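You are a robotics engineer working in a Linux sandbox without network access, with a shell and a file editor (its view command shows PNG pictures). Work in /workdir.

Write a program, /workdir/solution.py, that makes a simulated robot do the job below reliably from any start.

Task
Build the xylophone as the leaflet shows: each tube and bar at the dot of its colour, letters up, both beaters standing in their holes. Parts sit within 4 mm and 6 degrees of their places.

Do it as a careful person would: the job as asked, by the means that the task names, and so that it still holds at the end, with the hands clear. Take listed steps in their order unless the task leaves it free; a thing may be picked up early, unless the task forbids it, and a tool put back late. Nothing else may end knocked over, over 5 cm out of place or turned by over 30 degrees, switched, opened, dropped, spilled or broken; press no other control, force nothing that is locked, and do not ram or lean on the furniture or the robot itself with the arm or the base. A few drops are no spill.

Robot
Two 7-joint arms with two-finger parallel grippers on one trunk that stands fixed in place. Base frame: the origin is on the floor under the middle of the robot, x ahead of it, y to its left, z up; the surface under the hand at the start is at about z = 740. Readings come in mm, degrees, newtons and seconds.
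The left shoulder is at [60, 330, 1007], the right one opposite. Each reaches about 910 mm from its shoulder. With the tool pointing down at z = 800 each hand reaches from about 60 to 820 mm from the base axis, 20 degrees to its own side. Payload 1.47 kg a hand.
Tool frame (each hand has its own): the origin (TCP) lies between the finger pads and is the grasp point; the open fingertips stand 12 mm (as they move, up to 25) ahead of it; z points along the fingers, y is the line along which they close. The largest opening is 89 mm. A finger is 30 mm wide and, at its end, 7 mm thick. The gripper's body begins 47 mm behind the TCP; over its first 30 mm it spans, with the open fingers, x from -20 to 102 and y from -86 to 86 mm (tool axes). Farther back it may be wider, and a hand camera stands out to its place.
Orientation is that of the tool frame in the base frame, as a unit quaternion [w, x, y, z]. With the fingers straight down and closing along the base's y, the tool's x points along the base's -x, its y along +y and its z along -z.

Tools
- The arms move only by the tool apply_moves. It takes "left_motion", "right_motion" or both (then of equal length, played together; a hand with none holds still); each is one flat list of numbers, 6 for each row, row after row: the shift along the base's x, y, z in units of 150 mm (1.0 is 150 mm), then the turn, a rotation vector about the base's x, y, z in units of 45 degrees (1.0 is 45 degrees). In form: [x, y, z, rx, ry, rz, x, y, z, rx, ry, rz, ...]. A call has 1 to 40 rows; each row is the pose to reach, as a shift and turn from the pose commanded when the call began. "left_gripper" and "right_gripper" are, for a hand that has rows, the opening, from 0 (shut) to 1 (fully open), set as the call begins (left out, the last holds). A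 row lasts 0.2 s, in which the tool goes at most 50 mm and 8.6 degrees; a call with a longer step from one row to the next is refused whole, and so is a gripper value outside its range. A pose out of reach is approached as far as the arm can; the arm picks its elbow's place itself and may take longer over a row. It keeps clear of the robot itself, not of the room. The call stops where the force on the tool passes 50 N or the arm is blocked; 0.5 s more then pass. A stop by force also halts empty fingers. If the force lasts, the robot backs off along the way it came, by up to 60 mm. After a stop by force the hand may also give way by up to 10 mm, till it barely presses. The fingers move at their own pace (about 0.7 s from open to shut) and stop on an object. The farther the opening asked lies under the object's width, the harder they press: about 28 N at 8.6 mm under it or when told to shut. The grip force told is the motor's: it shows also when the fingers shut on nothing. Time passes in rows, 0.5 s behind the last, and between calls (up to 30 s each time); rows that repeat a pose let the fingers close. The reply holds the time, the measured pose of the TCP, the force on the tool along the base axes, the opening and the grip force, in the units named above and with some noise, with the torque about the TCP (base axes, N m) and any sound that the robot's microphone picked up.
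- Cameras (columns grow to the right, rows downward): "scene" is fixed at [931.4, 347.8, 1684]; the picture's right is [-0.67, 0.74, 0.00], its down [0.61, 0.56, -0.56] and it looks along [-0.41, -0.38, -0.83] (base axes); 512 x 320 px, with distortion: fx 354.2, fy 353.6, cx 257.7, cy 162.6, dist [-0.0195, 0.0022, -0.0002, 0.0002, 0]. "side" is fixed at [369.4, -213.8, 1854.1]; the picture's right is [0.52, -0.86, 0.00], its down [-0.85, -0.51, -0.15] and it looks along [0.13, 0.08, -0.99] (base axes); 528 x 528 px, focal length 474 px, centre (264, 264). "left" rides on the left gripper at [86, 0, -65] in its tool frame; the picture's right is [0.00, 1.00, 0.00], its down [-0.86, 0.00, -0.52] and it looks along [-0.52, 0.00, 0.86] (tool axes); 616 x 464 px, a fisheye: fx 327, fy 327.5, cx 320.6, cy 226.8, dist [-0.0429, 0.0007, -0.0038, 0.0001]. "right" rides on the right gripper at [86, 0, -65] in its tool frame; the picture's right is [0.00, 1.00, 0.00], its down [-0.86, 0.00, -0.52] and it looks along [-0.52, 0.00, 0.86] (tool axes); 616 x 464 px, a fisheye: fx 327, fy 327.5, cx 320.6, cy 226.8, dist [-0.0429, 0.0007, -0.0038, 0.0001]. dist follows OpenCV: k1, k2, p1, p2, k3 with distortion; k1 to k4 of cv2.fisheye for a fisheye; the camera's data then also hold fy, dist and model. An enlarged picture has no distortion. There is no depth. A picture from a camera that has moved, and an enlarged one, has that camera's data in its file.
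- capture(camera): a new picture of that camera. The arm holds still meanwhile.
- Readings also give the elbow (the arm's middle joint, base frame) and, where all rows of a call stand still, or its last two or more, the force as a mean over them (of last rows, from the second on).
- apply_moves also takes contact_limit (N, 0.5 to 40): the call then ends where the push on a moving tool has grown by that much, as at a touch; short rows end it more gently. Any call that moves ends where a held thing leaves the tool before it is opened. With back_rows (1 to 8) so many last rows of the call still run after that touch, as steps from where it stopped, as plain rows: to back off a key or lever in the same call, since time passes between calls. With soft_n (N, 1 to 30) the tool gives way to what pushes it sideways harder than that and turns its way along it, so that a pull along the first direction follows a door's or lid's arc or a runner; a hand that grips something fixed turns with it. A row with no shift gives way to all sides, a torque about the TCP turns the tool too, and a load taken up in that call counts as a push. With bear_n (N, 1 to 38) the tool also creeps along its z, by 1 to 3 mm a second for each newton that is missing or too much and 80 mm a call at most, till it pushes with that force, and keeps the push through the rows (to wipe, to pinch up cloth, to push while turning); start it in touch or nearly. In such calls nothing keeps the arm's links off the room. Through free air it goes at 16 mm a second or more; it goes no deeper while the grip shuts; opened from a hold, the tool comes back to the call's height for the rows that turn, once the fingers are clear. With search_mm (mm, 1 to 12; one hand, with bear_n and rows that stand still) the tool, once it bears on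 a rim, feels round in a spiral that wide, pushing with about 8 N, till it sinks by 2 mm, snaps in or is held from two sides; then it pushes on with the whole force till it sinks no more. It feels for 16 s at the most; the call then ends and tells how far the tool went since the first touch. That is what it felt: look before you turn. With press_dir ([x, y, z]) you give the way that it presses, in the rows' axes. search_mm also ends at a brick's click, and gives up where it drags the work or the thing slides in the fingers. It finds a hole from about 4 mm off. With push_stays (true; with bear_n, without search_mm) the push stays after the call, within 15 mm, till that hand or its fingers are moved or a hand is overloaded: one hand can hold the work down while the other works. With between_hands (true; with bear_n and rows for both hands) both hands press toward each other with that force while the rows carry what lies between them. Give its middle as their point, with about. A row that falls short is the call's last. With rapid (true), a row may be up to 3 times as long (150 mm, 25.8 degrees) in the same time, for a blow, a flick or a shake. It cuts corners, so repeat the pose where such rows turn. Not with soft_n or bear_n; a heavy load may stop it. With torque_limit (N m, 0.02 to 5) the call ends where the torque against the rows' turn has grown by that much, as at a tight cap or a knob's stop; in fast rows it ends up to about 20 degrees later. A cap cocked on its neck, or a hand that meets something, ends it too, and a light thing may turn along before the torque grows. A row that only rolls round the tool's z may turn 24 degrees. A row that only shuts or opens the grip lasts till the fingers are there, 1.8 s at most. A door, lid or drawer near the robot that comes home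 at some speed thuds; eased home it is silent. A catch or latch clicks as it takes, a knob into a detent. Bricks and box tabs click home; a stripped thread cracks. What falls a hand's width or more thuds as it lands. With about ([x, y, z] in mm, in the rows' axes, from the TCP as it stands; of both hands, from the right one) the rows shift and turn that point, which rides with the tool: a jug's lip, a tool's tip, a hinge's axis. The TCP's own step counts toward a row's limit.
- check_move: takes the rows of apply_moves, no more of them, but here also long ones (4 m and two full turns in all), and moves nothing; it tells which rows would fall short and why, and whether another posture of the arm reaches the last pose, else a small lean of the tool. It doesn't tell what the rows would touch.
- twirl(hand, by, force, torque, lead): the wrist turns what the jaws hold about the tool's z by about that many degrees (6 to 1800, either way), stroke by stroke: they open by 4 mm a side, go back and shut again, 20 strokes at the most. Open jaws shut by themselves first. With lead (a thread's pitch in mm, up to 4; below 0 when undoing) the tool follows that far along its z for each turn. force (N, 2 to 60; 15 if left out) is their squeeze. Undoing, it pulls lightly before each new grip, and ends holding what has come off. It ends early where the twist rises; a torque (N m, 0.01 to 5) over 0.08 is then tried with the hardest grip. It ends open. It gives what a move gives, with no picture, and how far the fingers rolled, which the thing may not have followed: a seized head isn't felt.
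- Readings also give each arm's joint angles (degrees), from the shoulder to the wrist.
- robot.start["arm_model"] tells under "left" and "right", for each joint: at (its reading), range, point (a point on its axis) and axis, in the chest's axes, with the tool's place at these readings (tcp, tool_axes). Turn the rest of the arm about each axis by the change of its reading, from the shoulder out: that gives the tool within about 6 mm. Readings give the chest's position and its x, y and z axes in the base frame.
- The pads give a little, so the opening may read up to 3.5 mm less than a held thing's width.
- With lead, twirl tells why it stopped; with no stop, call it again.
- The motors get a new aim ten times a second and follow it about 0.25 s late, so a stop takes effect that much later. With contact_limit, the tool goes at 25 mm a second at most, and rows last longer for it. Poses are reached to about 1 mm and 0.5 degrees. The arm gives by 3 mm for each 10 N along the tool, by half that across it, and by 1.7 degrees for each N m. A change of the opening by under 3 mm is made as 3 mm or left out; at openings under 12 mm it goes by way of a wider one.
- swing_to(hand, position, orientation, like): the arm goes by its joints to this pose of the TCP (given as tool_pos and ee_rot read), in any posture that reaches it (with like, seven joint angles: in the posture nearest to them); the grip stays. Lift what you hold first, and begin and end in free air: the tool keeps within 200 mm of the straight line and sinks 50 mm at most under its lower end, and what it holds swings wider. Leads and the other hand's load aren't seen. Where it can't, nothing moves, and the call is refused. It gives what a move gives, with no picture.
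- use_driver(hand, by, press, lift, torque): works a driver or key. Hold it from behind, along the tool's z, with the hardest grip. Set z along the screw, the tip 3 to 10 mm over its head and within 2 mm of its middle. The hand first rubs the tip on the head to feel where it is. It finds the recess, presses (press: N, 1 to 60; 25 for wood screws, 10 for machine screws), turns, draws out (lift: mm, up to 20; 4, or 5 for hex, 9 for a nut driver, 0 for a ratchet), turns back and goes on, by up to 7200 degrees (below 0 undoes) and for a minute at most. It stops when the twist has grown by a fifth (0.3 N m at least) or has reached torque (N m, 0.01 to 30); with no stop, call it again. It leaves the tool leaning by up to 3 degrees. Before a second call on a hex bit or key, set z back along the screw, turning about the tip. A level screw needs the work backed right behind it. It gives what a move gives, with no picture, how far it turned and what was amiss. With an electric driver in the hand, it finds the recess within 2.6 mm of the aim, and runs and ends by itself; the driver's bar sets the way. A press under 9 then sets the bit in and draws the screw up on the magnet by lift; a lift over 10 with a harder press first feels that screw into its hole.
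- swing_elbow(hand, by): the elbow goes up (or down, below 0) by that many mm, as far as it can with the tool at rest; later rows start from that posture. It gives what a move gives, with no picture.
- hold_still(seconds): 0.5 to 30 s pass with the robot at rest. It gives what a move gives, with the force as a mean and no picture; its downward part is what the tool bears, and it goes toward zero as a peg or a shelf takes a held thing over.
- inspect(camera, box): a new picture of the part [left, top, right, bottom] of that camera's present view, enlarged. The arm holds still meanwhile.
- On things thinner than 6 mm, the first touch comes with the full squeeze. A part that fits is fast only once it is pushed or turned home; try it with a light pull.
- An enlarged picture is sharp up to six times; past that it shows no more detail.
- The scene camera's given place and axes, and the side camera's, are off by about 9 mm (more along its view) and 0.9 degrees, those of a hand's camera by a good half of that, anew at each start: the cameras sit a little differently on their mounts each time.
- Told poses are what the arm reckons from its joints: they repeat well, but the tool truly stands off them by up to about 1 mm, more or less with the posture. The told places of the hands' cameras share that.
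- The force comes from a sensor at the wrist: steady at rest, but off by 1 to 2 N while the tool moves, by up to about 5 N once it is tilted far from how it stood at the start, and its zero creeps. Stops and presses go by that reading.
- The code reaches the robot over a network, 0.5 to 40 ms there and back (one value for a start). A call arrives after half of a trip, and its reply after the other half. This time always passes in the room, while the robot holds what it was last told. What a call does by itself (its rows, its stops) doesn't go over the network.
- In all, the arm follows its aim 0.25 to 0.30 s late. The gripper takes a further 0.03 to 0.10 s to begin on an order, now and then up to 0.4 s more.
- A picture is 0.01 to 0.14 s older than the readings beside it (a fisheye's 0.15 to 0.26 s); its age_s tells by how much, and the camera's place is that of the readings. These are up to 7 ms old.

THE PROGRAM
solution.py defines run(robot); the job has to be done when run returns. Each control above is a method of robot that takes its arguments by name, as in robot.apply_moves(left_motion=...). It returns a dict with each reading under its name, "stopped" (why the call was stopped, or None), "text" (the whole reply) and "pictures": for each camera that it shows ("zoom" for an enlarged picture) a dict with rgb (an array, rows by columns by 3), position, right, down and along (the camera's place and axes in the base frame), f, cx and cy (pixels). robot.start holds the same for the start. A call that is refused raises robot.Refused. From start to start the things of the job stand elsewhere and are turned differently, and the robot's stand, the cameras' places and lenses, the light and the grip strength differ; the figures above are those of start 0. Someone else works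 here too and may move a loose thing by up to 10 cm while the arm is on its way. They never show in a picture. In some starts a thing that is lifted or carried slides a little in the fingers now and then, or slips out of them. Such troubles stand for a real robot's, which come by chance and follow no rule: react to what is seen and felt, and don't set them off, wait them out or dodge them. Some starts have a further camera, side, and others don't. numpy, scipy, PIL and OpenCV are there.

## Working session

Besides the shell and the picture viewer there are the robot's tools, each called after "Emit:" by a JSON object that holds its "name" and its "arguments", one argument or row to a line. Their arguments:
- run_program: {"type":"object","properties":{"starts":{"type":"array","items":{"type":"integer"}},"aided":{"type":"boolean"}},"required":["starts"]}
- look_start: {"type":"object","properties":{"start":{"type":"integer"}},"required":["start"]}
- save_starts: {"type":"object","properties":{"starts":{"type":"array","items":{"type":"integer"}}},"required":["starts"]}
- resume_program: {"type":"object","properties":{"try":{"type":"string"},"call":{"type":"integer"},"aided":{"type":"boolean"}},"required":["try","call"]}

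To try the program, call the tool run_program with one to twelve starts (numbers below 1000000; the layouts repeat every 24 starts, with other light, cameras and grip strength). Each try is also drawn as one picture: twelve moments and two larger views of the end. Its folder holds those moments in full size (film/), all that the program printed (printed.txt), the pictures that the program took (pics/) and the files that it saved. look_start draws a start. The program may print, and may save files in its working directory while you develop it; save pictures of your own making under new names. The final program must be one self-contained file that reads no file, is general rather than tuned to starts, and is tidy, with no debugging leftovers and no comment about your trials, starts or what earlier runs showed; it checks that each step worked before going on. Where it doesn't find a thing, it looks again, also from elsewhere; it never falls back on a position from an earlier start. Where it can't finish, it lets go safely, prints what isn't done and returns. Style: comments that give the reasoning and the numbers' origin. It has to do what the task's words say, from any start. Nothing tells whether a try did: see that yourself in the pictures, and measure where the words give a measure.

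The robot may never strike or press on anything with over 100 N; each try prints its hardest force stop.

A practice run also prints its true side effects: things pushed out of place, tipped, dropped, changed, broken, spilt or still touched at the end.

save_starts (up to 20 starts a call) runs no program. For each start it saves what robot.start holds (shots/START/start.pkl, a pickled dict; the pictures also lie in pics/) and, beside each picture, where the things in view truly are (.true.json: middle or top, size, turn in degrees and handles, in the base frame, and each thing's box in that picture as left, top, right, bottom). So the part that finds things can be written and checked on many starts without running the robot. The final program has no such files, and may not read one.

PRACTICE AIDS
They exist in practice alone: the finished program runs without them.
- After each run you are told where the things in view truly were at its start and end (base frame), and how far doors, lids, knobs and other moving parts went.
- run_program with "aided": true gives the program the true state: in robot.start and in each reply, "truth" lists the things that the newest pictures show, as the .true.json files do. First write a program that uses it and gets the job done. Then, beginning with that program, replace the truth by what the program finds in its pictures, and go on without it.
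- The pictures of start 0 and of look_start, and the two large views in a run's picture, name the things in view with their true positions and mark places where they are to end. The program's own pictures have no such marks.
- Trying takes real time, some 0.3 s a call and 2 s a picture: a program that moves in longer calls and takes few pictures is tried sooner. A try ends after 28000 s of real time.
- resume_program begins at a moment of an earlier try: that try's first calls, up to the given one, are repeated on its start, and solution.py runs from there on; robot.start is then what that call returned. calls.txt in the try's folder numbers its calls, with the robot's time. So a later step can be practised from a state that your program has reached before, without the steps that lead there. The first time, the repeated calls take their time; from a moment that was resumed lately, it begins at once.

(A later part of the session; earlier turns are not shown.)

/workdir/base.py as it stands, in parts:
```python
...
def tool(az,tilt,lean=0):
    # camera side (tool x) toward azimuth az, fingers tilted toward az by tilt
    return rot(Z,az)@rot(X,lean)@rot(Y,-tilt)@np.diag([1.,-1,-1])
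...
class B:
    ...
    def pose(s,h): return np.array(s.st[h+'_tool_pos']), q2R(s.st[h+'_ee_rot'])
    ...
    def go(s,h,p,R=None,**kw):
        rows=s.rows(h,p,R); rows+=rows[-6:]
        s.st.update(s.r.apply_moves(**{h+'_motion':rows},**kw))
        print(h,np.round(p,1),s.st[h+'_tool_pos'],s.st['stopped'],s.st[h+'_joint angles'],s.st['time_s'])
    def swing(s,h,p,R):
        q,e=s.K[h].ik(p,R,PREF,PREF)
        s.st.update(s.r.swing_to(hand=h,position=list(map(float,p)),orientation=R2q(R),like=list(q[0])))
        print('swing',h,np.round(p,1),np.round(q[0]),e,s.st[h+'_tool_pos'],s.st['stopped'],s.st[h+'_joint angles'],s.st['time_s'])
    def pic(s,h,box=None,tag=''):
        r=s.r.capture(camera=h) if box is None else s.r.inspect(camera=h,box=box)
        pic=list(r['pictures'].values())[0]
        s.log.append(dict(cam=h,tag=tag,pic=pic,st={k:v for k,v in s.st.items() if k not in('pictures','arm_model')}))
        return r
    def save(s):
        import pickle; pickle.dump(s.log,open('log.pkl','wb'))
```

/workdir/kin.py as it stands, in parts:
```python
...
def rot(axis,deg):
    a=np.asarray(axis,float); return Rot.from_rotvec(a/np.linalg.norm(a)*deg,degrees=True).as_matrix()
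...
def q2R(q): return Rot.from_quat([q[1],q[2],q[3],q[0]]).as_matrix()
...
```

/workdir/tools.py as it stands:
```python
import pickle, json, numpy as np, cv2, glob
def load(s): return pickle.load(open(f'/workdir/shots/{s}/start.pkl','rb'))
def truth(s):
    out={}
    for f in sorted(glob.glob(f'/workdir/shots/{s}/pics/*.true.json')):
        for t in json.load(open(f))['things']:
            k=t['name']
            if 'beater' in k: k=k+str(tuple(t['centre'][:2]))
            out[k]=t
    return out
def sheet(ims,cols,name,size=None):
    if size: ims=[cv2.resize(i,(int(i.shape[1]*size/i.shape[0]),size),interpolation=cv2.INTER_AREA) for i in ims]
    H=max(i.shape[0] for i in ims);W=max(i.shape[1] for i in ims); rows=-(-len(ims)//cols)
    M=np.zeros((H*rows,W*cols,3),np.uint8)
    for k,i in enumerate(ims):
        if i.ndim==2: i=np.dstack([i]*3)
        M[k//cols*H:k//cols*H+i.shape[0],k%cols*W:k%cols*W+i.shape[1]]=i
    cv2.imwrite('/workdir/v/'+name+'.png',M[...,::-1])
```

View /workdir/v/a.png

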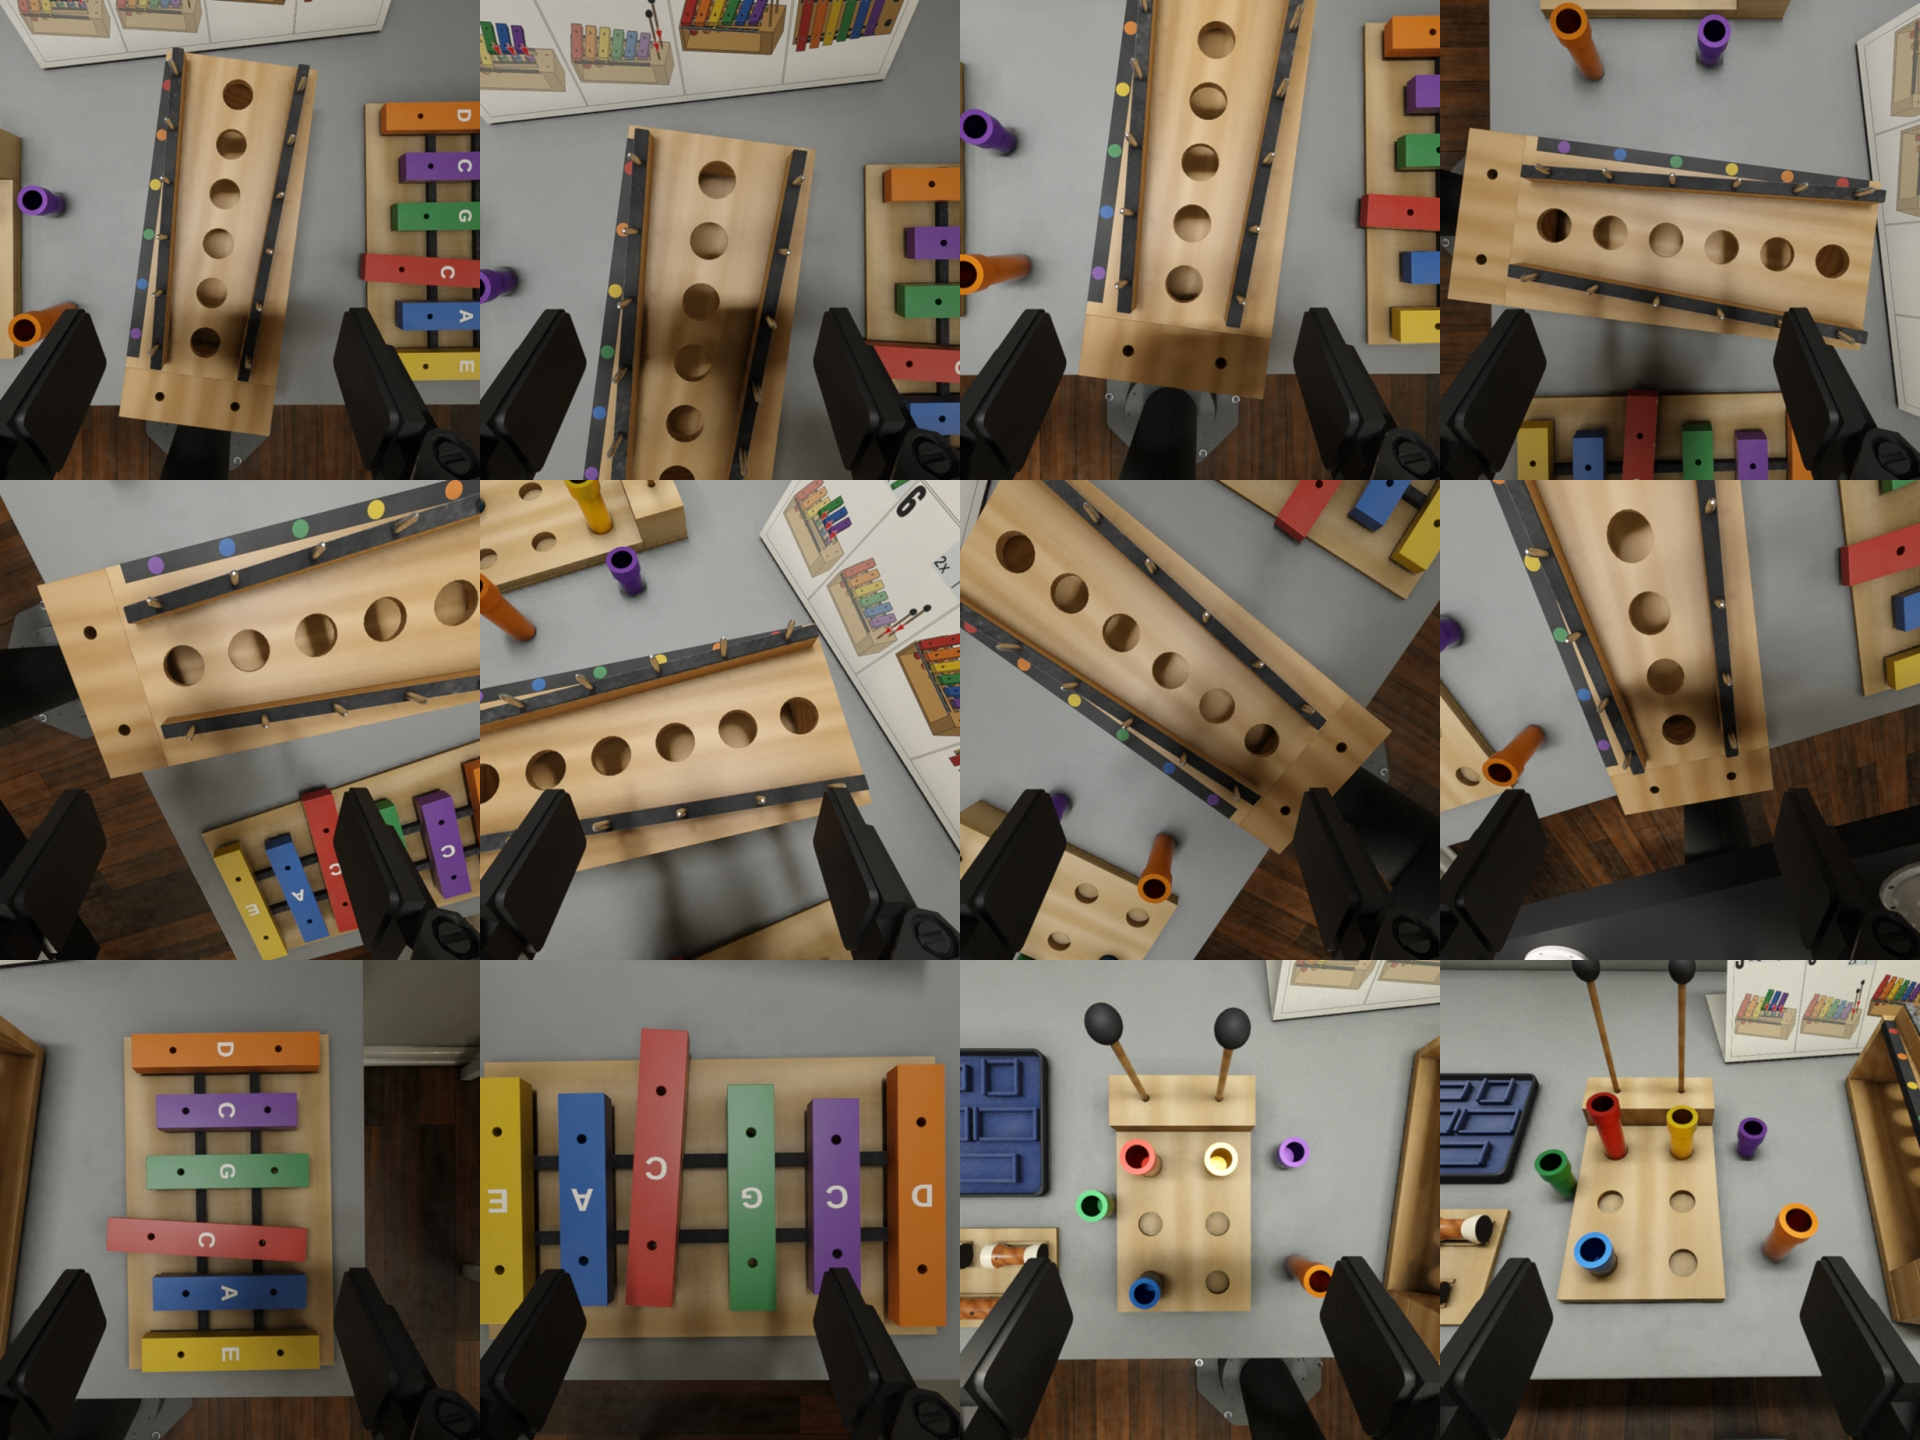

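```bash
cd /workdir; cat > cam.py <<'E'
from kin import *
class View:
    def __init__(s,pic,st=None,hand=None):
        s.img=pic['rgb']; s.f=pic['f']; s.fy=pic.get('fy',s.f); s.c=np.array([pic['cx'],pic['cy']])
        s.k=pic['dist'] if pic.get('model')=='fisheye' else None
        A=np.stack([pic['right'],pic['down'],pic['along']],1); U,_,V=np.linalg.svd(A); s.R0=U@V; s.p0=np.array(pic['position'],float)
        s.hand=hand; s.set(np.zeros(6))
        if st: s.tp=np.array(st[hand+'_tool_pos']); s.tR=q2R(st[hand+'_ee_rot'])
    def set(s,c):
        s.p=s.p0+s.R0@c[:3]; s.R=s.R0@Rot.from_rotvec(c[3:6],degrees=True).as_matrix(); return s
    def px(s,P):
        c=(P-s.p)@s.R
        if s.k is None: return c[...,:2]/c[...,2:]*[s.f,s.fy]+s.c
        r=np.linalg.norm(c[...,:2],axis=-1)+1e-9; th=np.arctan2(r,c[...,2]); t2=th*th
        d=th*(1+t2*(s.k[0]+t2*(s.k[1]+t2*(s.k[2]+t2*s.k[3]))))
        return c[...,:2]*(d/r)[...,None]*[s.f,s.fy]+s.c
    def sample(s,uv,img=None):
        uv=uv.astype(np.float32); return cv2.remap(s.img if img is None else img,uv[...,0],uv[...,1],cv2.INTER_LINEAR)
E
python3 -c "
from tools import *; from cam import *
L=pickle.load(open('runs/005_start0/log.pkl','rb'))
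ims=[]
for i in (1,7):
    v=View(L[i]['pic'])
    xs=np.arange(-190,190,0.25); ys=np.arange(90,-90,-0.25)
    P=np.stack(np.broadcast_arrays(xs[None],ys[:,None],845.),-1)@rot(Z,172).T+[599,-98,0]
    im=v.sample(v.px(P)).copy()
    for x in range(-180,181,20):
        cv2.line(im,((x+190)*4,0),((x+190)*4,720),(0,255,255),1); cv2.putText(im,str(x),((x+190)*4,12),0,0.45,(255,255,0),1)
    for y in range(-80,81,20):
        cv2.line(im,(0,(90-y)*4),(1520,(90-y)*4),(0,255,255),1); cv2.putText(im,str(y),(0,(90-y)*4),0,0.45,(255,255,0),1)
    ims.append(im)
sheet(ims,1,'a')
"
```

```text
(no output)
```

View /workdir/v/a.png

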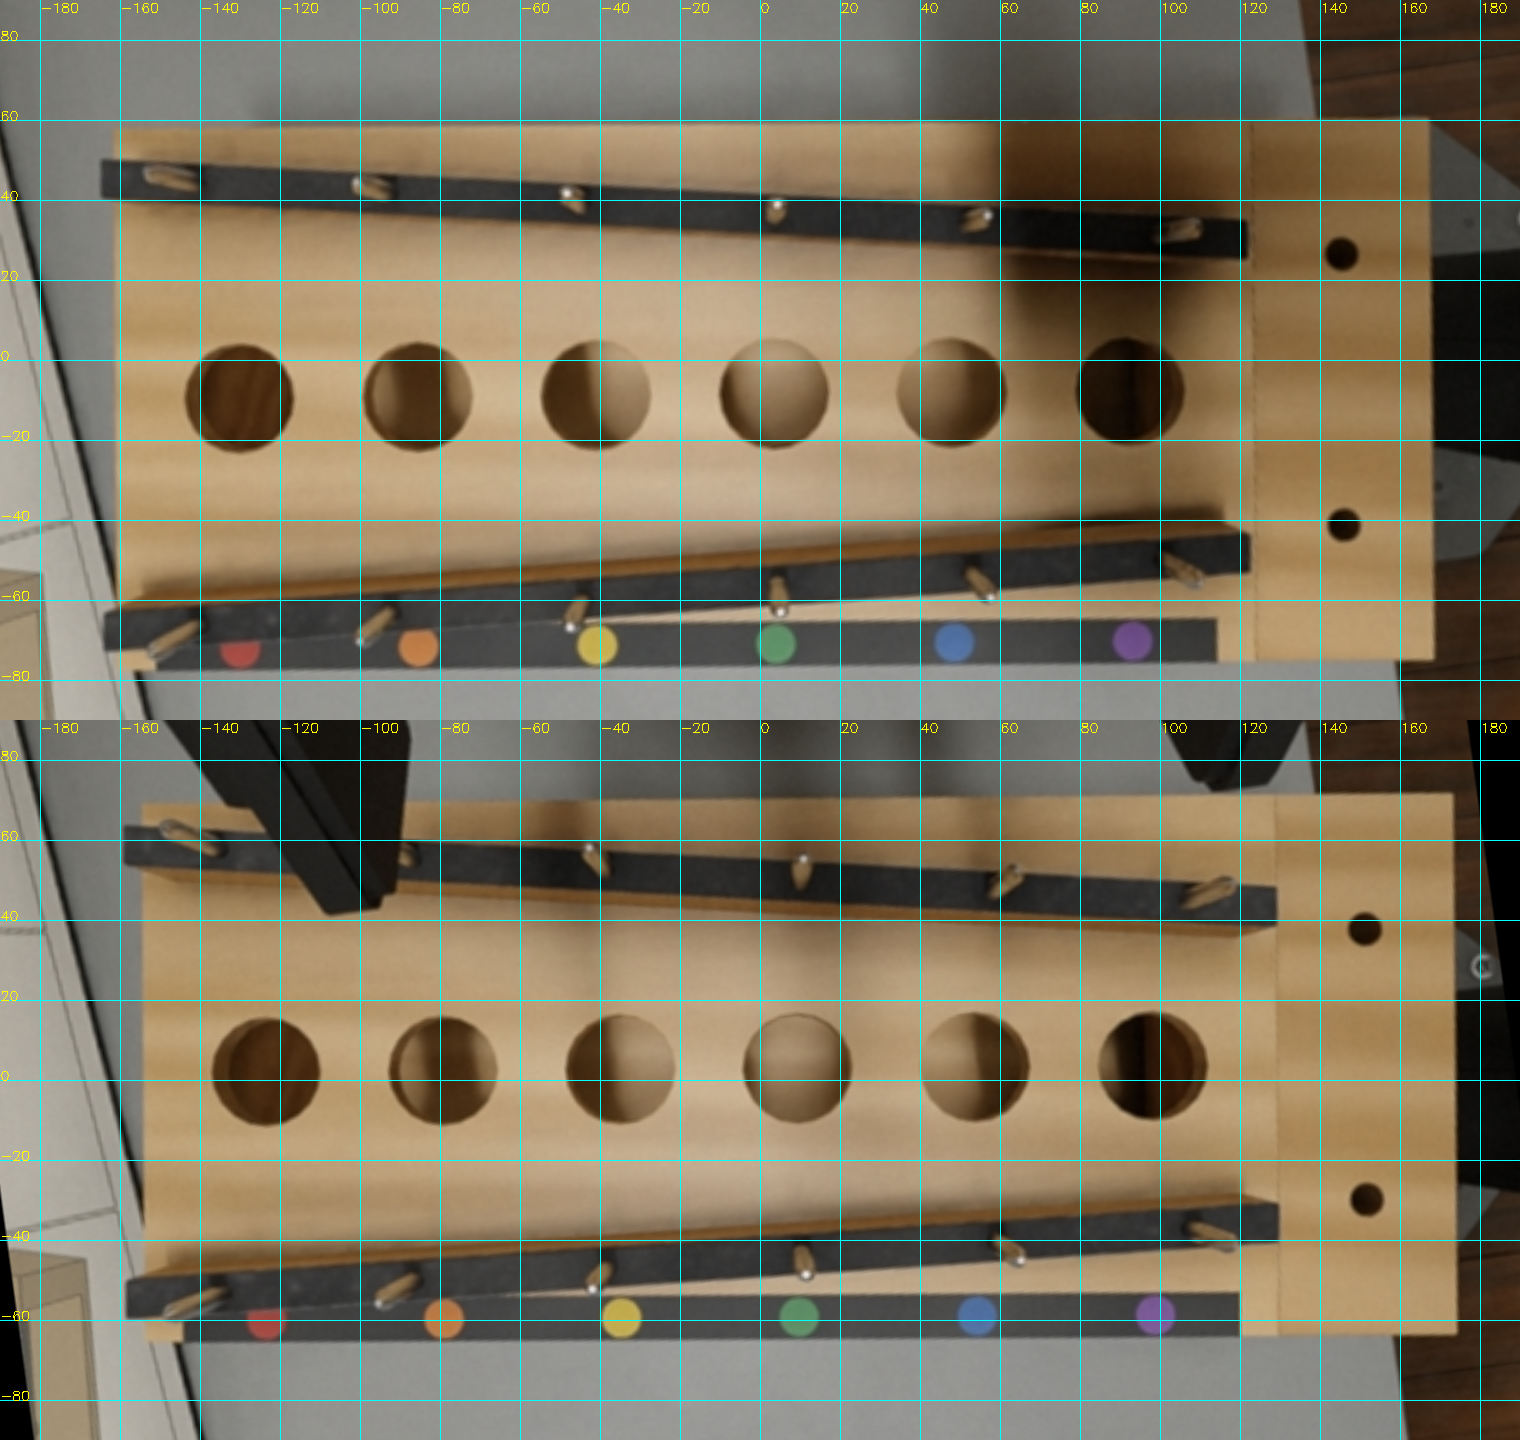

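```bash
cd /workdir; cat > geo.py <<'E'
from tools import *; from cam import *
from scipy.optimize import least_squares
import sys
L=pickle.load(open('runs/005_start0/log.pkl','rb'))
views=[View(L[i]['pic'],L[i]['st'],'right') for i in range(int(sys.argv[1]),16,2)]
G=dict(x=599,y=-98,yaw=172,z=836,c0=0,c1=0,c2=0,c3=0,c4=0,c5=0,L=170,W=70,h0=-137,pitch=46,hr=14,bx=148,by=35,br=4.3,dy=-64,dr=5,sy=-58,rz=20,ry0=52.5,ry5=37,rw=4.5,rx0=-160,rx1=115,hy=0)
def line(a,b,n,k):
    a,b=np.array(a,float),np.array(b,float); t=np.linspace(0,1,k+2)[1:-1,None]
    return np.hstack([a+(b-a)*t,np.tile((b-a)/np.linalg.norm(b-a),(k,1)),np.tile(n,(k,1))])
def circ(c,r,k):
    a=np.arange(k)*2*np.pi/k; n=np.stack([np.cos(a),np.sin(a),0*a],1)
    return np.hstack([c+r*n,np.cross(Z,n),n])
def model(g):
    E=[];pol=[];tag=[]
    def add(e,p,t): E.append(e); pol.extend([p]*len(e)); tag.extend([t]*len(e))
    Lh,W=g['L'],g['W']
    add(line([-Lh,W,0],[Lh,W,0],Y,40),0,'side'); add(line([-Lh,-W,0],[Lh,-W,0],-Y,40),0,'side')
    add(line([Lh,-W,0],[Lh,W,0],X,20),0,'end'); add(line([-Lh,-45,0],[-Lh,45,0],-X,14),0,'end')
    for i in range(6):
        add(circ([g['h0']+i*g['pitch'],g['hy'],0],g['hr'],24),1,'hole')
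        if i>0: add(circ([g['h0']+i*g['pitch'],g['dy'],0],g['dr'],12),0,'dot')
    add(line([0,g['sy'],0],[112,g['sy'],0],Y,14),1,'strip')
    for s in(1,-1):
        add(circ([g['bx'],s*g['by'],0],g['br'],16),1,'bh')
        ry=lambda x:s*(g['ry0']+(g['ry5']-g['ry0'])*(x+137)/230)
        for e in (1,-1):
            x0=-150 if (s,e)!=(-1,-1) else 0
            add(line([x0,ry(x0)+e*g['rw'],g['rz']],[110,ry(110)+e*g['rw'],g['rz']],e*Y,40),1,'rail')
        for x,e in((g['rx0'],-1),(g['rx1'],1)):
            add(line([x,ry(x)-4,g['rz']],[x,ry(x)+4,g['rz']],e*X,3),1,'railend')
    return np.vstack(E),np.array(pol),np.array(tag)
def world(g,E):
    R=rot(Z,g['yaw']); return E[:,:3]@R.T+[g['x'],g['y'],g['z']],E[:,3:6]@R.T,E[:,6:9]@R.T
def cal(g): return np.array([g['c%d'%i] for i in range(6)],float)
def search(v,P,T,N,pol,w):
    uv=v.px(P); t=v.px(P+T*.5)-uv; t/=np.linalg.norm(t,axis=1)[:,None]; n=t[:,::-1]*[1,-1]
    n*=np.sign(((v.px(P+N*.5)-uv)*n).sum(1))[:,None]
    s=np.arange(-w-1,w+1.01,.5); img=np.sqrt(v.img.astype(np.float32)/255)
    pr=sum(v.sample(uv[:,None]+s[None,:,None]*n[:,None]+k*t[:,None],img) for k in(-1,0,1))/3
    d=pr[:,2:]-pr[:,:-2]; s=s[1:-1]; m=np.linalg.norm(d,axis=2); m=np.where(pol[:,None]*d.sum(2)<0,0,m)
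    k=np.clip((m*np.exp(-.5*(s/w)**2)).argmax(1),1,len(s)-2); i=np.arange(len(k))
    a,b,c=m[i,k-1],m[i,k],m[i,k+1]; off=s[k]+.5*np.clip(.5*(a-c)/np.minimum(a-2*b+c,-1e-6),-1,1)
    H,W=img.shape[:2]; ok=(b>.025)&(uv[:,0]>w)&(uv[:,0]<W-w)&(uv[:,1]>w)&(uv[:,1]<H-w)
    return uv+off[:,None]*n,n,ok
G.update(c0=-8,c2=0)
for it,(w,free) in enumerate([(14,10),(10,10),(8,10),(6,10),(5,99),(4,99),(3,99),(2.5,99),(2.5,99)]):
    keys=[k for k in list(G)[:free] if k not in('hy',)]
    E,pol,tag=model(G); obs=[search(v.set(cal(G)),*world(G,E),pol,w) for v in views]
    def res(x):
        g=dict(G,**dict(zip(keys,x))); P=world(g,model(g)[0])[0]
        return np.concatenate([((v.set(cal(g)).px(P)-o[0])*o[1]).sum(1)[o[2]] for v,o in zip(views,obs)])
    r=least_squares(res,[G[k] for k in keys],loss='cauchy',f_scale=w/6); G.update(zip(keys,r.x))
print({k:round(float(v),2) for k,v in G.items()},np.median(abs(r.fun)))
P=world(G,model(G)[0])[0]
for v,o in zip(views,obs):
    v.set(cal(G))
    def r2(x): return ((v.px(P+x)-o[0])*o[1]).sum(1)[o[2]]
    rr=least_squares(r2,np.zeros(3),loss='cauchy',f_scale=.4); print(np.round(rr.x,2),round(np.median(abs(rr.fun)),2))
pickle.dump(G,open('G.pkl','wb'))
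ims=[]
for v in views[:4]:
    im=cv2.resize(v.img,None,fx=1.3,fy=1.3)
    for u in v.px(P): cv2.circle(im,tuple(np.round((u+.5)*1.3-.5).astype(int)),1,(0,255,255),-1)
    ims.append(im)
sheet(ims,2,'a')
E
python3 geo.py 0; python3 geo.py 1
```

```text
{'x': 598.23, 'y': -98.21, 'yaw': 172.21, 'z': 837.99, 'c0': 7.93, 'c1': -0.95, 'c2': -1.63, 'c3': -0.0, 'c4': 0.31, 'c5': 0.31, 'L': 170.65, 'W': 70.24, 'h0': -138.45, 'pitch': 46.11, 'hr': 13.88, 'bx': 147.29, 'by': 35.09, 'br': 3.6, 'dy': -65.06, 'dr': 5.31, 'sy': -59.04, 'rz': 19.16, 'ry0': 52.91, 'ry5': 38.94, 'rw': 4.76, 'rx0': -162.14, 'rx1': 113.81, 'hy': 0.0} 0.33389562047496296
[-0.12  0.71 -1.03] 0.21
[ 0.02 -0.12  0.1 ] 0.21
[ 0.31 -0.25  0.16] 0.19
[-0.33 -0.24 -0.53] 0.27
[-0.24  0.16  0.17] 0.24
[ 0.19  0.15 -0.28] 0.24
[-0.06  0.1   0.12] 0.2
[ 0.25 -0.35  0.67] 0.25
{'x': 592.91, 'y': -103.46, 'yaw': 171.33, 'z': 843.41, 'c0': 10.66, 'c1': 7.96, 'c2': -4.47, 'c3': 0.78, 'c4': -0.96, 'c5': 1.17, 'L': 168.72, 'W': 69.19, 'h0': -139.14, 'pitch': 45.65, 'hr': 13.88, 'bx': 145.06, 'by': 35.11, 'br': 4.08, 'dy': -63.97, 'dr': 5.37, 'sy': -59.04, 'rz': 19.72, 'ry0': 51.9, 'ry5': 38.51, 'rw': 4.71, 'rx0': -161.34, 'rx1': 110.66, 'hy': 0.0} 0.7724722642097511
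[-0.11  0.02 -0.16] 1.05
[-0.21 -0.43 -1.29] 1.19
[-0.62 -0.12  1.5 ] 1.3
[ 0.18 -0.28 -0.18] 0.41
[-0.14  0.23  0.62] 0.42
[ 0.12  0.15 -0.07] 0.53
[-0.91 -0.15  1.33] 0.66
[-0.43 -0.39 -0.91] 0.84
```

```bash
cd /workdir; sed -i 's/G.update(c0=-8,c2=0)/G.update(c0=8,z=838,h0=-138,dy=-65,sy=-59,ry5=39,rx0=-162,rx1=114)/' geo.py; python3 geo.py 0; python3 geo.py 1
```

```text
{'x': 598.23, 'y': -98.21, 'yaw': 172.21, 'z': 837.99, 'c0': 7.93, 'c1': -0.95, 'c2': -1.63, 'c3': -0.0, 'c4': 0.31, 'c5': 0.31, 'L': 170.65, 'W': 70.24, 'h0': -138.45, 'pitch': 46.11, 'hr': 13.88, 'bx': 147.29, 'by': 35.09, 'br': 3.6, 'dy': -65.06, 'dr': 5.31, 'sy': -59.03, 'rz': 19.17, 'ry0': 52.91, 'ry5': 38.94, 'rw': 4.76, 'rx0': -162.14, 'rx1': 113.8, 'hy': 0.0} 0.3376634326664749
[-0.12  0.71 -1.03] 0.21
[ 0.02 -0.12  0.1 ] 0.21
[ 0.31 -0.25  0.16] 0.19
[-0.33 -0.24 -0.54] 0.26
[-0.25  0.16  0.17] 0.24
[ 0.19  0.15 -0.29] 0.25
[-0.06  0.1   0.13] 0.2
[ 0.25 -0.35  0.66] 0.25
{'x': 598.43, 'y': -98.19, 'yaw': 172.28, 'z': 837.72, 'c0': 7.28, 'c1': -0.86, 'c2': -1.65, 'c3': 0.11, 'c4': 0.4, 'c5': 0.27, 'L': 170.47, 'W': 70.3, 'h0': -138.27, 'pitch': 46.12, 'hr': 14.05, 'bx': 147.56, 'by': 35.1, 'br': 4.04, 'dy': -64.68, 'dr': 5.13, 'sy': -58.87, 'rz': 19.08, 'ry0': 52.96, 'ry5': 39.07, 'rw': 4.85, 'rx0': -162.16, 'rx1': 114.29, 'hy': 0.0} 0.36154515971705603
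[-0.02  0.5  -0.86] 0.21
[ 0.   -0.07  0.05] 0.17
[ 0.5  -0.27  0.47] 0.19
[-0.21 -0.25 -0.38] 0.31
[-0.29  0.12  0.14] 0.25
[ 0.21  0.13 -0.18] 0.29
[-0.1   0.06  0.18] 0.17
[ 0.29 -0.33  0.69] 0.2
```

```bash
cd /workdir; cat base.py > solution.py; cat >> solution.py <<'E'
def run(robot):
    import cam_stub
E
cat cam.py | sed 1d > camb.py; cat base.py camb.py > solution.py; cat >> solution.py <<'E'
def run(robot):
    b=B(robot)
    def zoom(h,P,mm,tag):
        p,R=b.pose(h); v=View(robot.start['pictures'][h]); p0,R0=np.array(robot.start[h+'_tool_pos']),q2R(robot.start[h+'_ee_rot'])
        v.p0=p+R@R0.T@(v.p0-p0); v.R0=R@R0.T@v.R0; v.set(np.array([7.3,-.9,-1.6,.1,.4,.3]) if h=='right' else np.array([4,0,0,0,0,0.]))
        P=np.array(P,float); u=v.px(P); r=mm/2*327/np.linalg.norm(P-v.p)
        b.pic(h,[int(u[0]-r),int(u[1]-r),int(u[0]+r),int(u[1]+r)],tag)
    F=lambda x,y,z: rot(Z,172.28)@[x,y,z]+[598.4,-98.2,838]
    b.swing('left',[420,420,1080],tool(0,31))
    b.swing('right',[480,-250,1050],tool(30,31))
    b.go('right',[590,-200,930],tool(82,55)); b.pic('right')
    for x in(-138,-46,0,92): zoom('right',F(x,-45,28),60,'pin')
    b.go('right',[560,-380,950],tool(0,31))
    b.go('right',[600,-420,850],tool(90,31)); b.pic('right')
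    zoom('right',[629,-335,767],50,'hole'); zoom('right',[629,-378,767],200,'bar')
    b.go('right',[500,-300,1000],tool(90,31))
    b.go('left',[420,200,950],tool(0,60)); b.pic('left')
    b.go('left',[500,150,900],tool(0,70)); b.pic('left')
    zoom('left',[647,112,761],70,'purple'); zoom('left',[635,195,780],110,'yellow');zoom('left',[705,195,880],130,'beater')
    b.go('left',[420,200,1050],tool(0,31))
    b.swing('left',[520,60,1060],tool(-90,70))
    b.go('right',[520,-170,1050],tool(90,0),right_gripper=32/89); b.pic('left')
    zoom('left',[520,-170,1080],220,'grip')
    b.go('right',[520,-170,1050],tool(0,0)); zoom('left',[520,-170,1080],220,'grip')
    b.save()
E
```

```text
(no output)
```

Emit:
{"name": "run_program", "arguments": {
  "starts": [0],
  "aided": true
}}

```text
start 0: the program crashed; ended at 28 s after 26 calls; force stops 0; side effects: none; picture: runs/006_start0/film.png
truly, at the start (base frame, mm): xylophone frame middle [599.0, -98.0, 810.0], turned 172.0 degrees; red resonator middle [635.0, 275.0, 788.0], turned -90.0 degrees; red bar middle [564.0, -357.0, 760.0], turned 176.0 degrees; orange resonator middle [513.0, 97.0, 778.0], turned 161.0 degrees; orange bar middle [745.0, -377.0, 760.0], turned -180.0 degrees; yellow resonator middle [635.0, 195.0, 779.0], turned -90.0 degrees; yellow bar middle [455.0, -379.0, 760.0], turned -180.0 degrees; green resonator middle [588.0, 329.0, 769.0], turned -123.0 degrees; green bar middle [629.0, -378.0, 760.0], turned -180.0 degrees; blue resonator middle [495.0, 275.0, 771.0], turned -90.0 degrees; blue bar middle [513.0, -379.0, 760.0], turned -180.0 degrees; purple resonator middle [647.0, 112.0, 761.0], turned -58.0 degrees; purple bar middle [687.0, -377.0, 760.0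], turned -180.0 degrees; xylophone beater middle [707.0, 276.0, 838.0], turned -90.0 degrees; xylophone beater middle [705.0, 195.0, 838.0], turned -90.0 degrees; tube board middle [595.0, 235.0, 762.0], turned -90.0 degrees
truly, at the end (base frame, mm): xylophone frame middle [599.0, -98.0, 810.0], turned 172.0 degrees; red resonator middle [635.0, 275.0, 788.0], turned -90.0 degrees; red bar middle [564.0, -357.0, 760.0], turned 176.0 degrees; orange resonator middle [513.0, 97.0, 778.0], turned 161.0 degrees; orange bar middle [745.0, -377.0, 760.0], turned -180.0 degrees; yellow resonator middle [635.0, 195.0, 779.0], turned -90.0 degrees; yellow bar middle [455.0, -379.0, 760.0], turned -180.0 degrees; green resonator middle [588.0, 329.0, 769.0], turned -123.0 degrees; green bar middle [629.0, -378.0, 760.0], turned -180.0 degrees; blue resonator middle [495.0, 275.0, 771.0], turned -90.0 degrees; blue bar middle [513.0, -379.0, 760.0], turned -180.0 degrees; purple resonator middle [647.0, 112.0, 761.0], turned -58.0 degrees; purple bar middle [687.0, -377.0, 760.0], turned -180.0 degrees; xylophone beater middle [707.0, 276.0, 838.0], turned -90.0 degrees; xylophone beater middle [705.0, 195.0, 838.0], turned -90.0 degrees; tube board middle [595.0, 235.0, 762.0], turned -90.0 degrees
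swing left [ 420  420 1080] [ -7. -45.  -9. 147.   1.  48. -16.] [5.16435463e-13] [420.1, 419.9, 1079.9] None [-6.7, -45.2, -9.3, 147.0, 1.5, 47.8, -15.8] 3.2
swing right [ 480 -250 1050] [  9. -30.  -3. 143.  16.  40. -33.] [5.15652458e-13] [480.0, -250.7, 1049.6] None [9.9, -30.3, -3.2, 142.4, 15.7, 40.4, -32.8] 6.1
right [ 590 -200  930] [590.3, -199.4, 930.1] None [25.6, 20.2, -34.5, 113.3, 72.1, 74.6, -127.5] 8.4
right [ 560 -380  950] [559.4, -379.7, 950.5] None [10.2, -8.7, -16.3, 142.2, 3.4, 15.4, -9.7] 11.4
right [ 600 -420  850] [600.1, -419.8, 849.4] None [2.3, 33.6, -28.3, 96.3, 45.4, 74.5, -134.4] 14.5
right [ 500 -300 1000] [499.5, -300.4, 1000.2] None [16.2, -3.9, -26.5, 118.8, 29.9, 73.4, -111.0] 16.3
left [420 200 950] [419.9, 200.0, 950.2] None [34.7, -37.1, -11.6, 167.4, -112.2, 27.6, 121.4] 19.1
left [500 150 900] [500.0, 150.3, 900.3] None [44.6, -4.1, -11.8, 152.7, -133.8, 45.6, 155.8] 20.5
left [ 420  200 1050] [420.1, 199.5, 1049.2] None [51.9, -43.4, -20.8, 147.3, -39.6, 52.5, 51.7] 22.4
swing left [ 520   60 1060] [   3.    3.    5.  120.   76.   73. -119.] [2.68151231e-13] [520.0, 60.3, 1060.0] None [9.9, 2.7, -2.6, 119.7, 76.4, 73.5, -119.2] 26.6
right [ 520 -170 1050] [520.0, -169.9, 1050.8] None [27.5, 1.0, -8.5, 102.1, 0.3, 76.4, -71.1] 28.1
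Traceback (most recent call last):
  File "solution.py", line 107, in run
    zoom('left',[520,-170,1080],220,'grip')
    ~~~~^^^^^^^^^^^^^^^^^^^^^^^^^^^^^^^^^^^
  File "solution.py", line 91, in zoom
    b.pic(h,[int(u[0]-r),int(u[1]-r),int(u[0]+r),int(u[1]+r)],tag)
    ~~~~~^^^^^^^^^^^^^^^^^^^^^^^^^^^^^^^^^^^^^^^^^^^^^^^^^^^^^^^^^
  File "solution.py", line 62, in pic
    r=s.r.capture(camera=h) if box is None else s.r.inspect(camera=h,box=box)
                                                ~~~~~~~~~~~^^^^^^^^^^^^^^^^^^
Refused: -92 is not a number from 0 to 464
```

```bash
cd /workdir; python3 -c "
from tools import *
L=pickle.load(open('runs/006_start0/log.pkl','rb'))
sheet([l['pic']['rgb'] for l in L if l['tag']],4,'a',480)
print([(i,l['tag'],l['pic']['f']) for i,l in enumerate(L)])
"
```

```text
Traceback (most recent call last):
  File "<string>", line 3, in <module>
    L=pickle.load(open('runs/006_start0/log.pkl','rb'))
                  ~~~~^^^^^^^^^^^^^^^^^^^^^^^^^^^^^^^^
FileNotFoundError: [Errno 2] No such file or directory: 'runs/006_start0/log.pkl'
```

View /workdir/v/a.png

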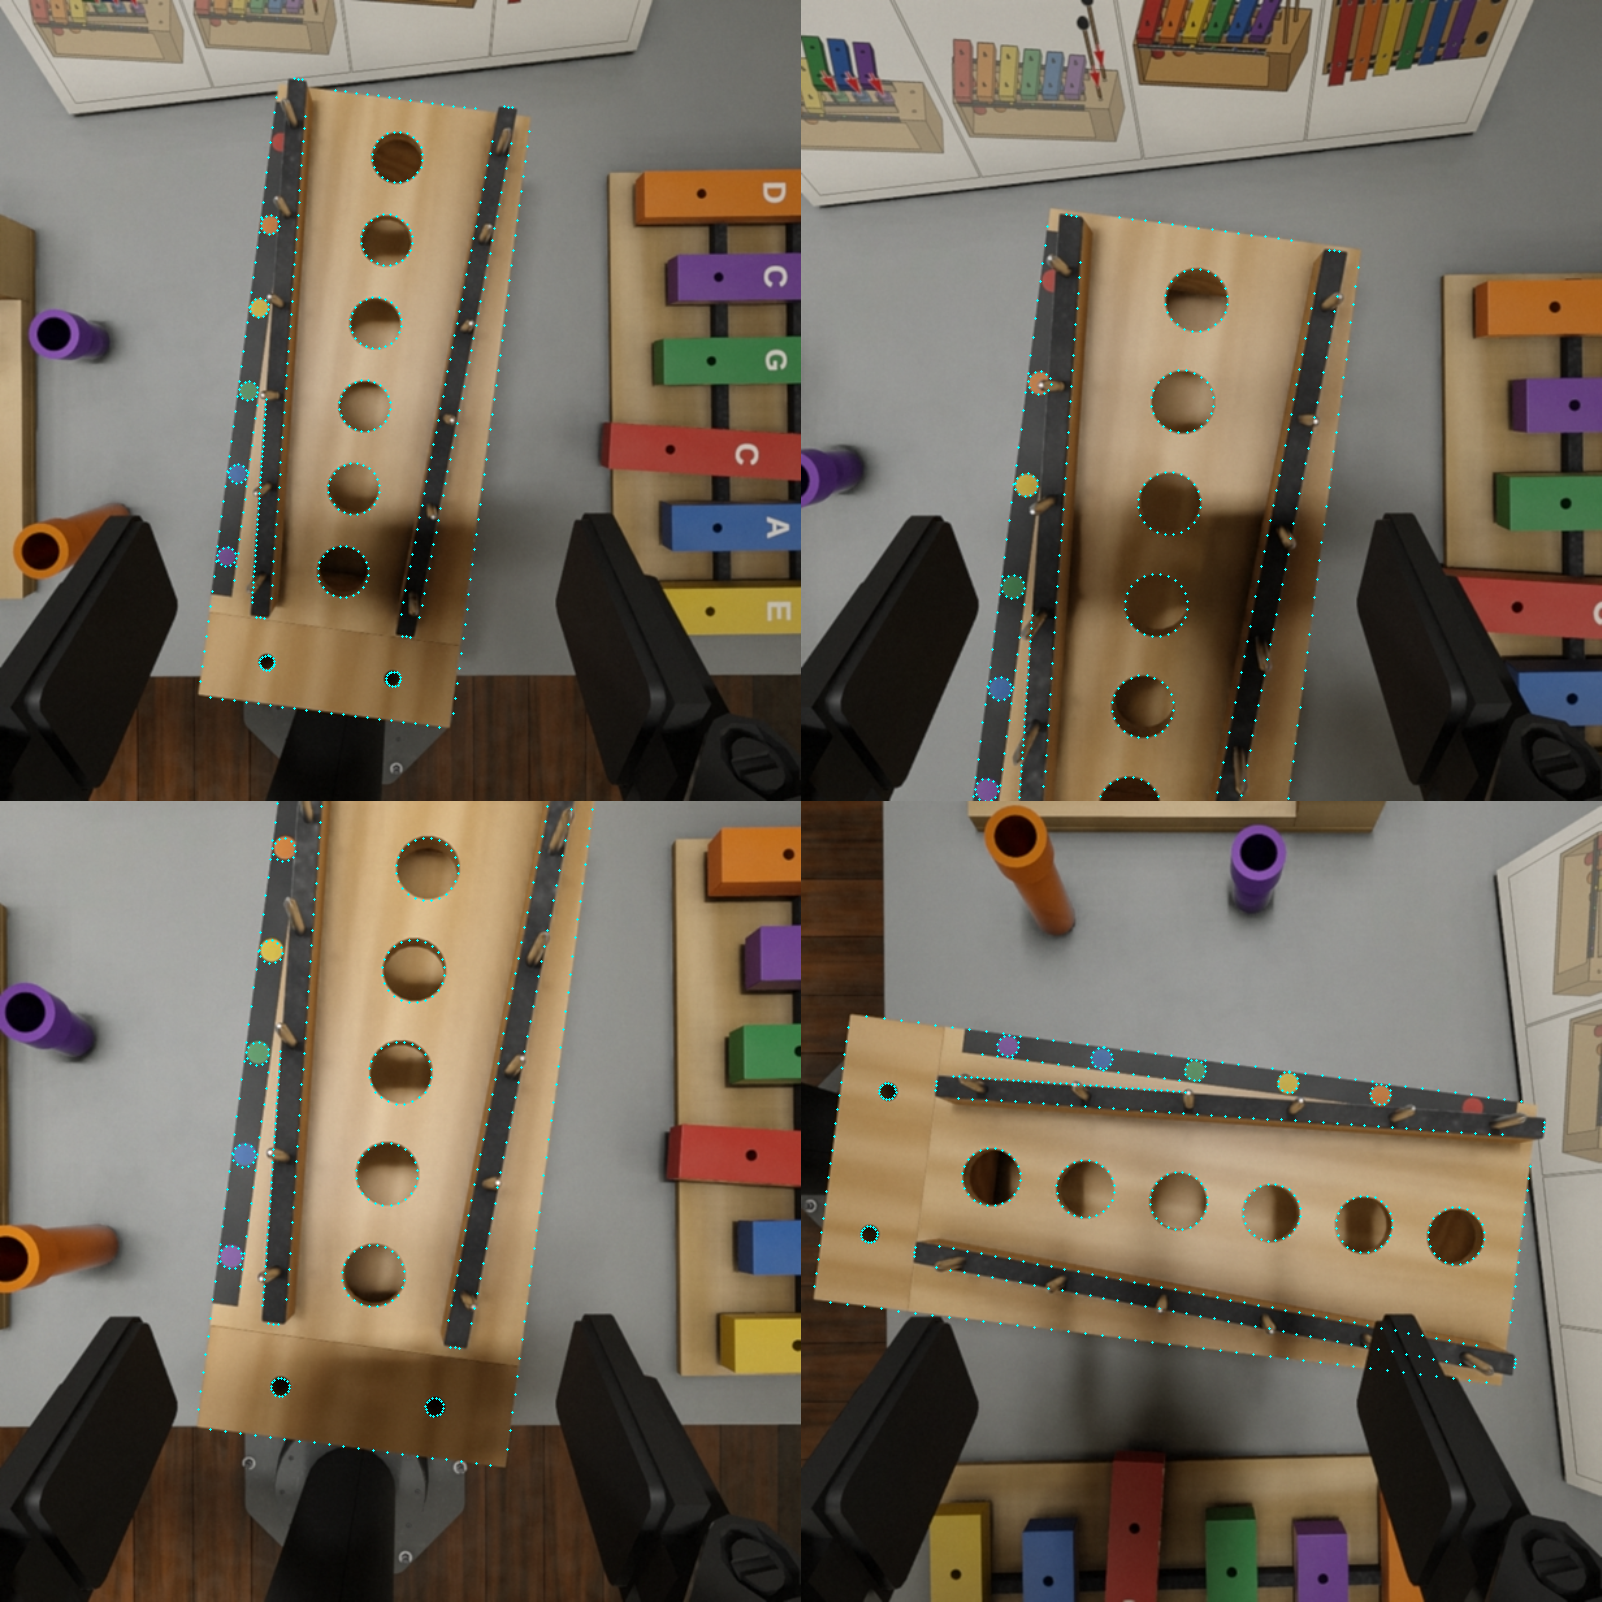

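```bash
cd /workdir; cat >> tools.py <<'E'
def pics(run,pat='*'):
    out=[]
    for f in sorted(glob.glob(f'/workdir/runs/{run}*/pics/{pat}.png')):
        d=json.load(open(f[:-3]+'json')); d={k:(np.array(v) if isinstance(v,list) else v) for k,v in d.items()}
        d['rgb']=cv2.imread(f)[...,::-1].copy(); d['file']=f; out.append(d)
    return out
E
python3 -c "
from tools import *
P=pics('006','*zoom')+pics('006','*left')[-1:]
print([(p['file'][-12:],p['f']) for p in P])
sheet([p['rgb'] for p in P],4,'a',400)
"
```

```text
[('006_zoom.png', 1727.8), ('007_zoom.png', 2070.2), ('008_zoom.png', 2085.9), ('009_zoom.png', 1774.5), ('014_zoom.png', 2144.3), ('015_zoom.png', 406.5), ('022_zoom.png', 2297.9), ('023_zoom.png', 1465.2), ('024_zoom.png', 901.2), ('029_left.png', 327.0)]
```

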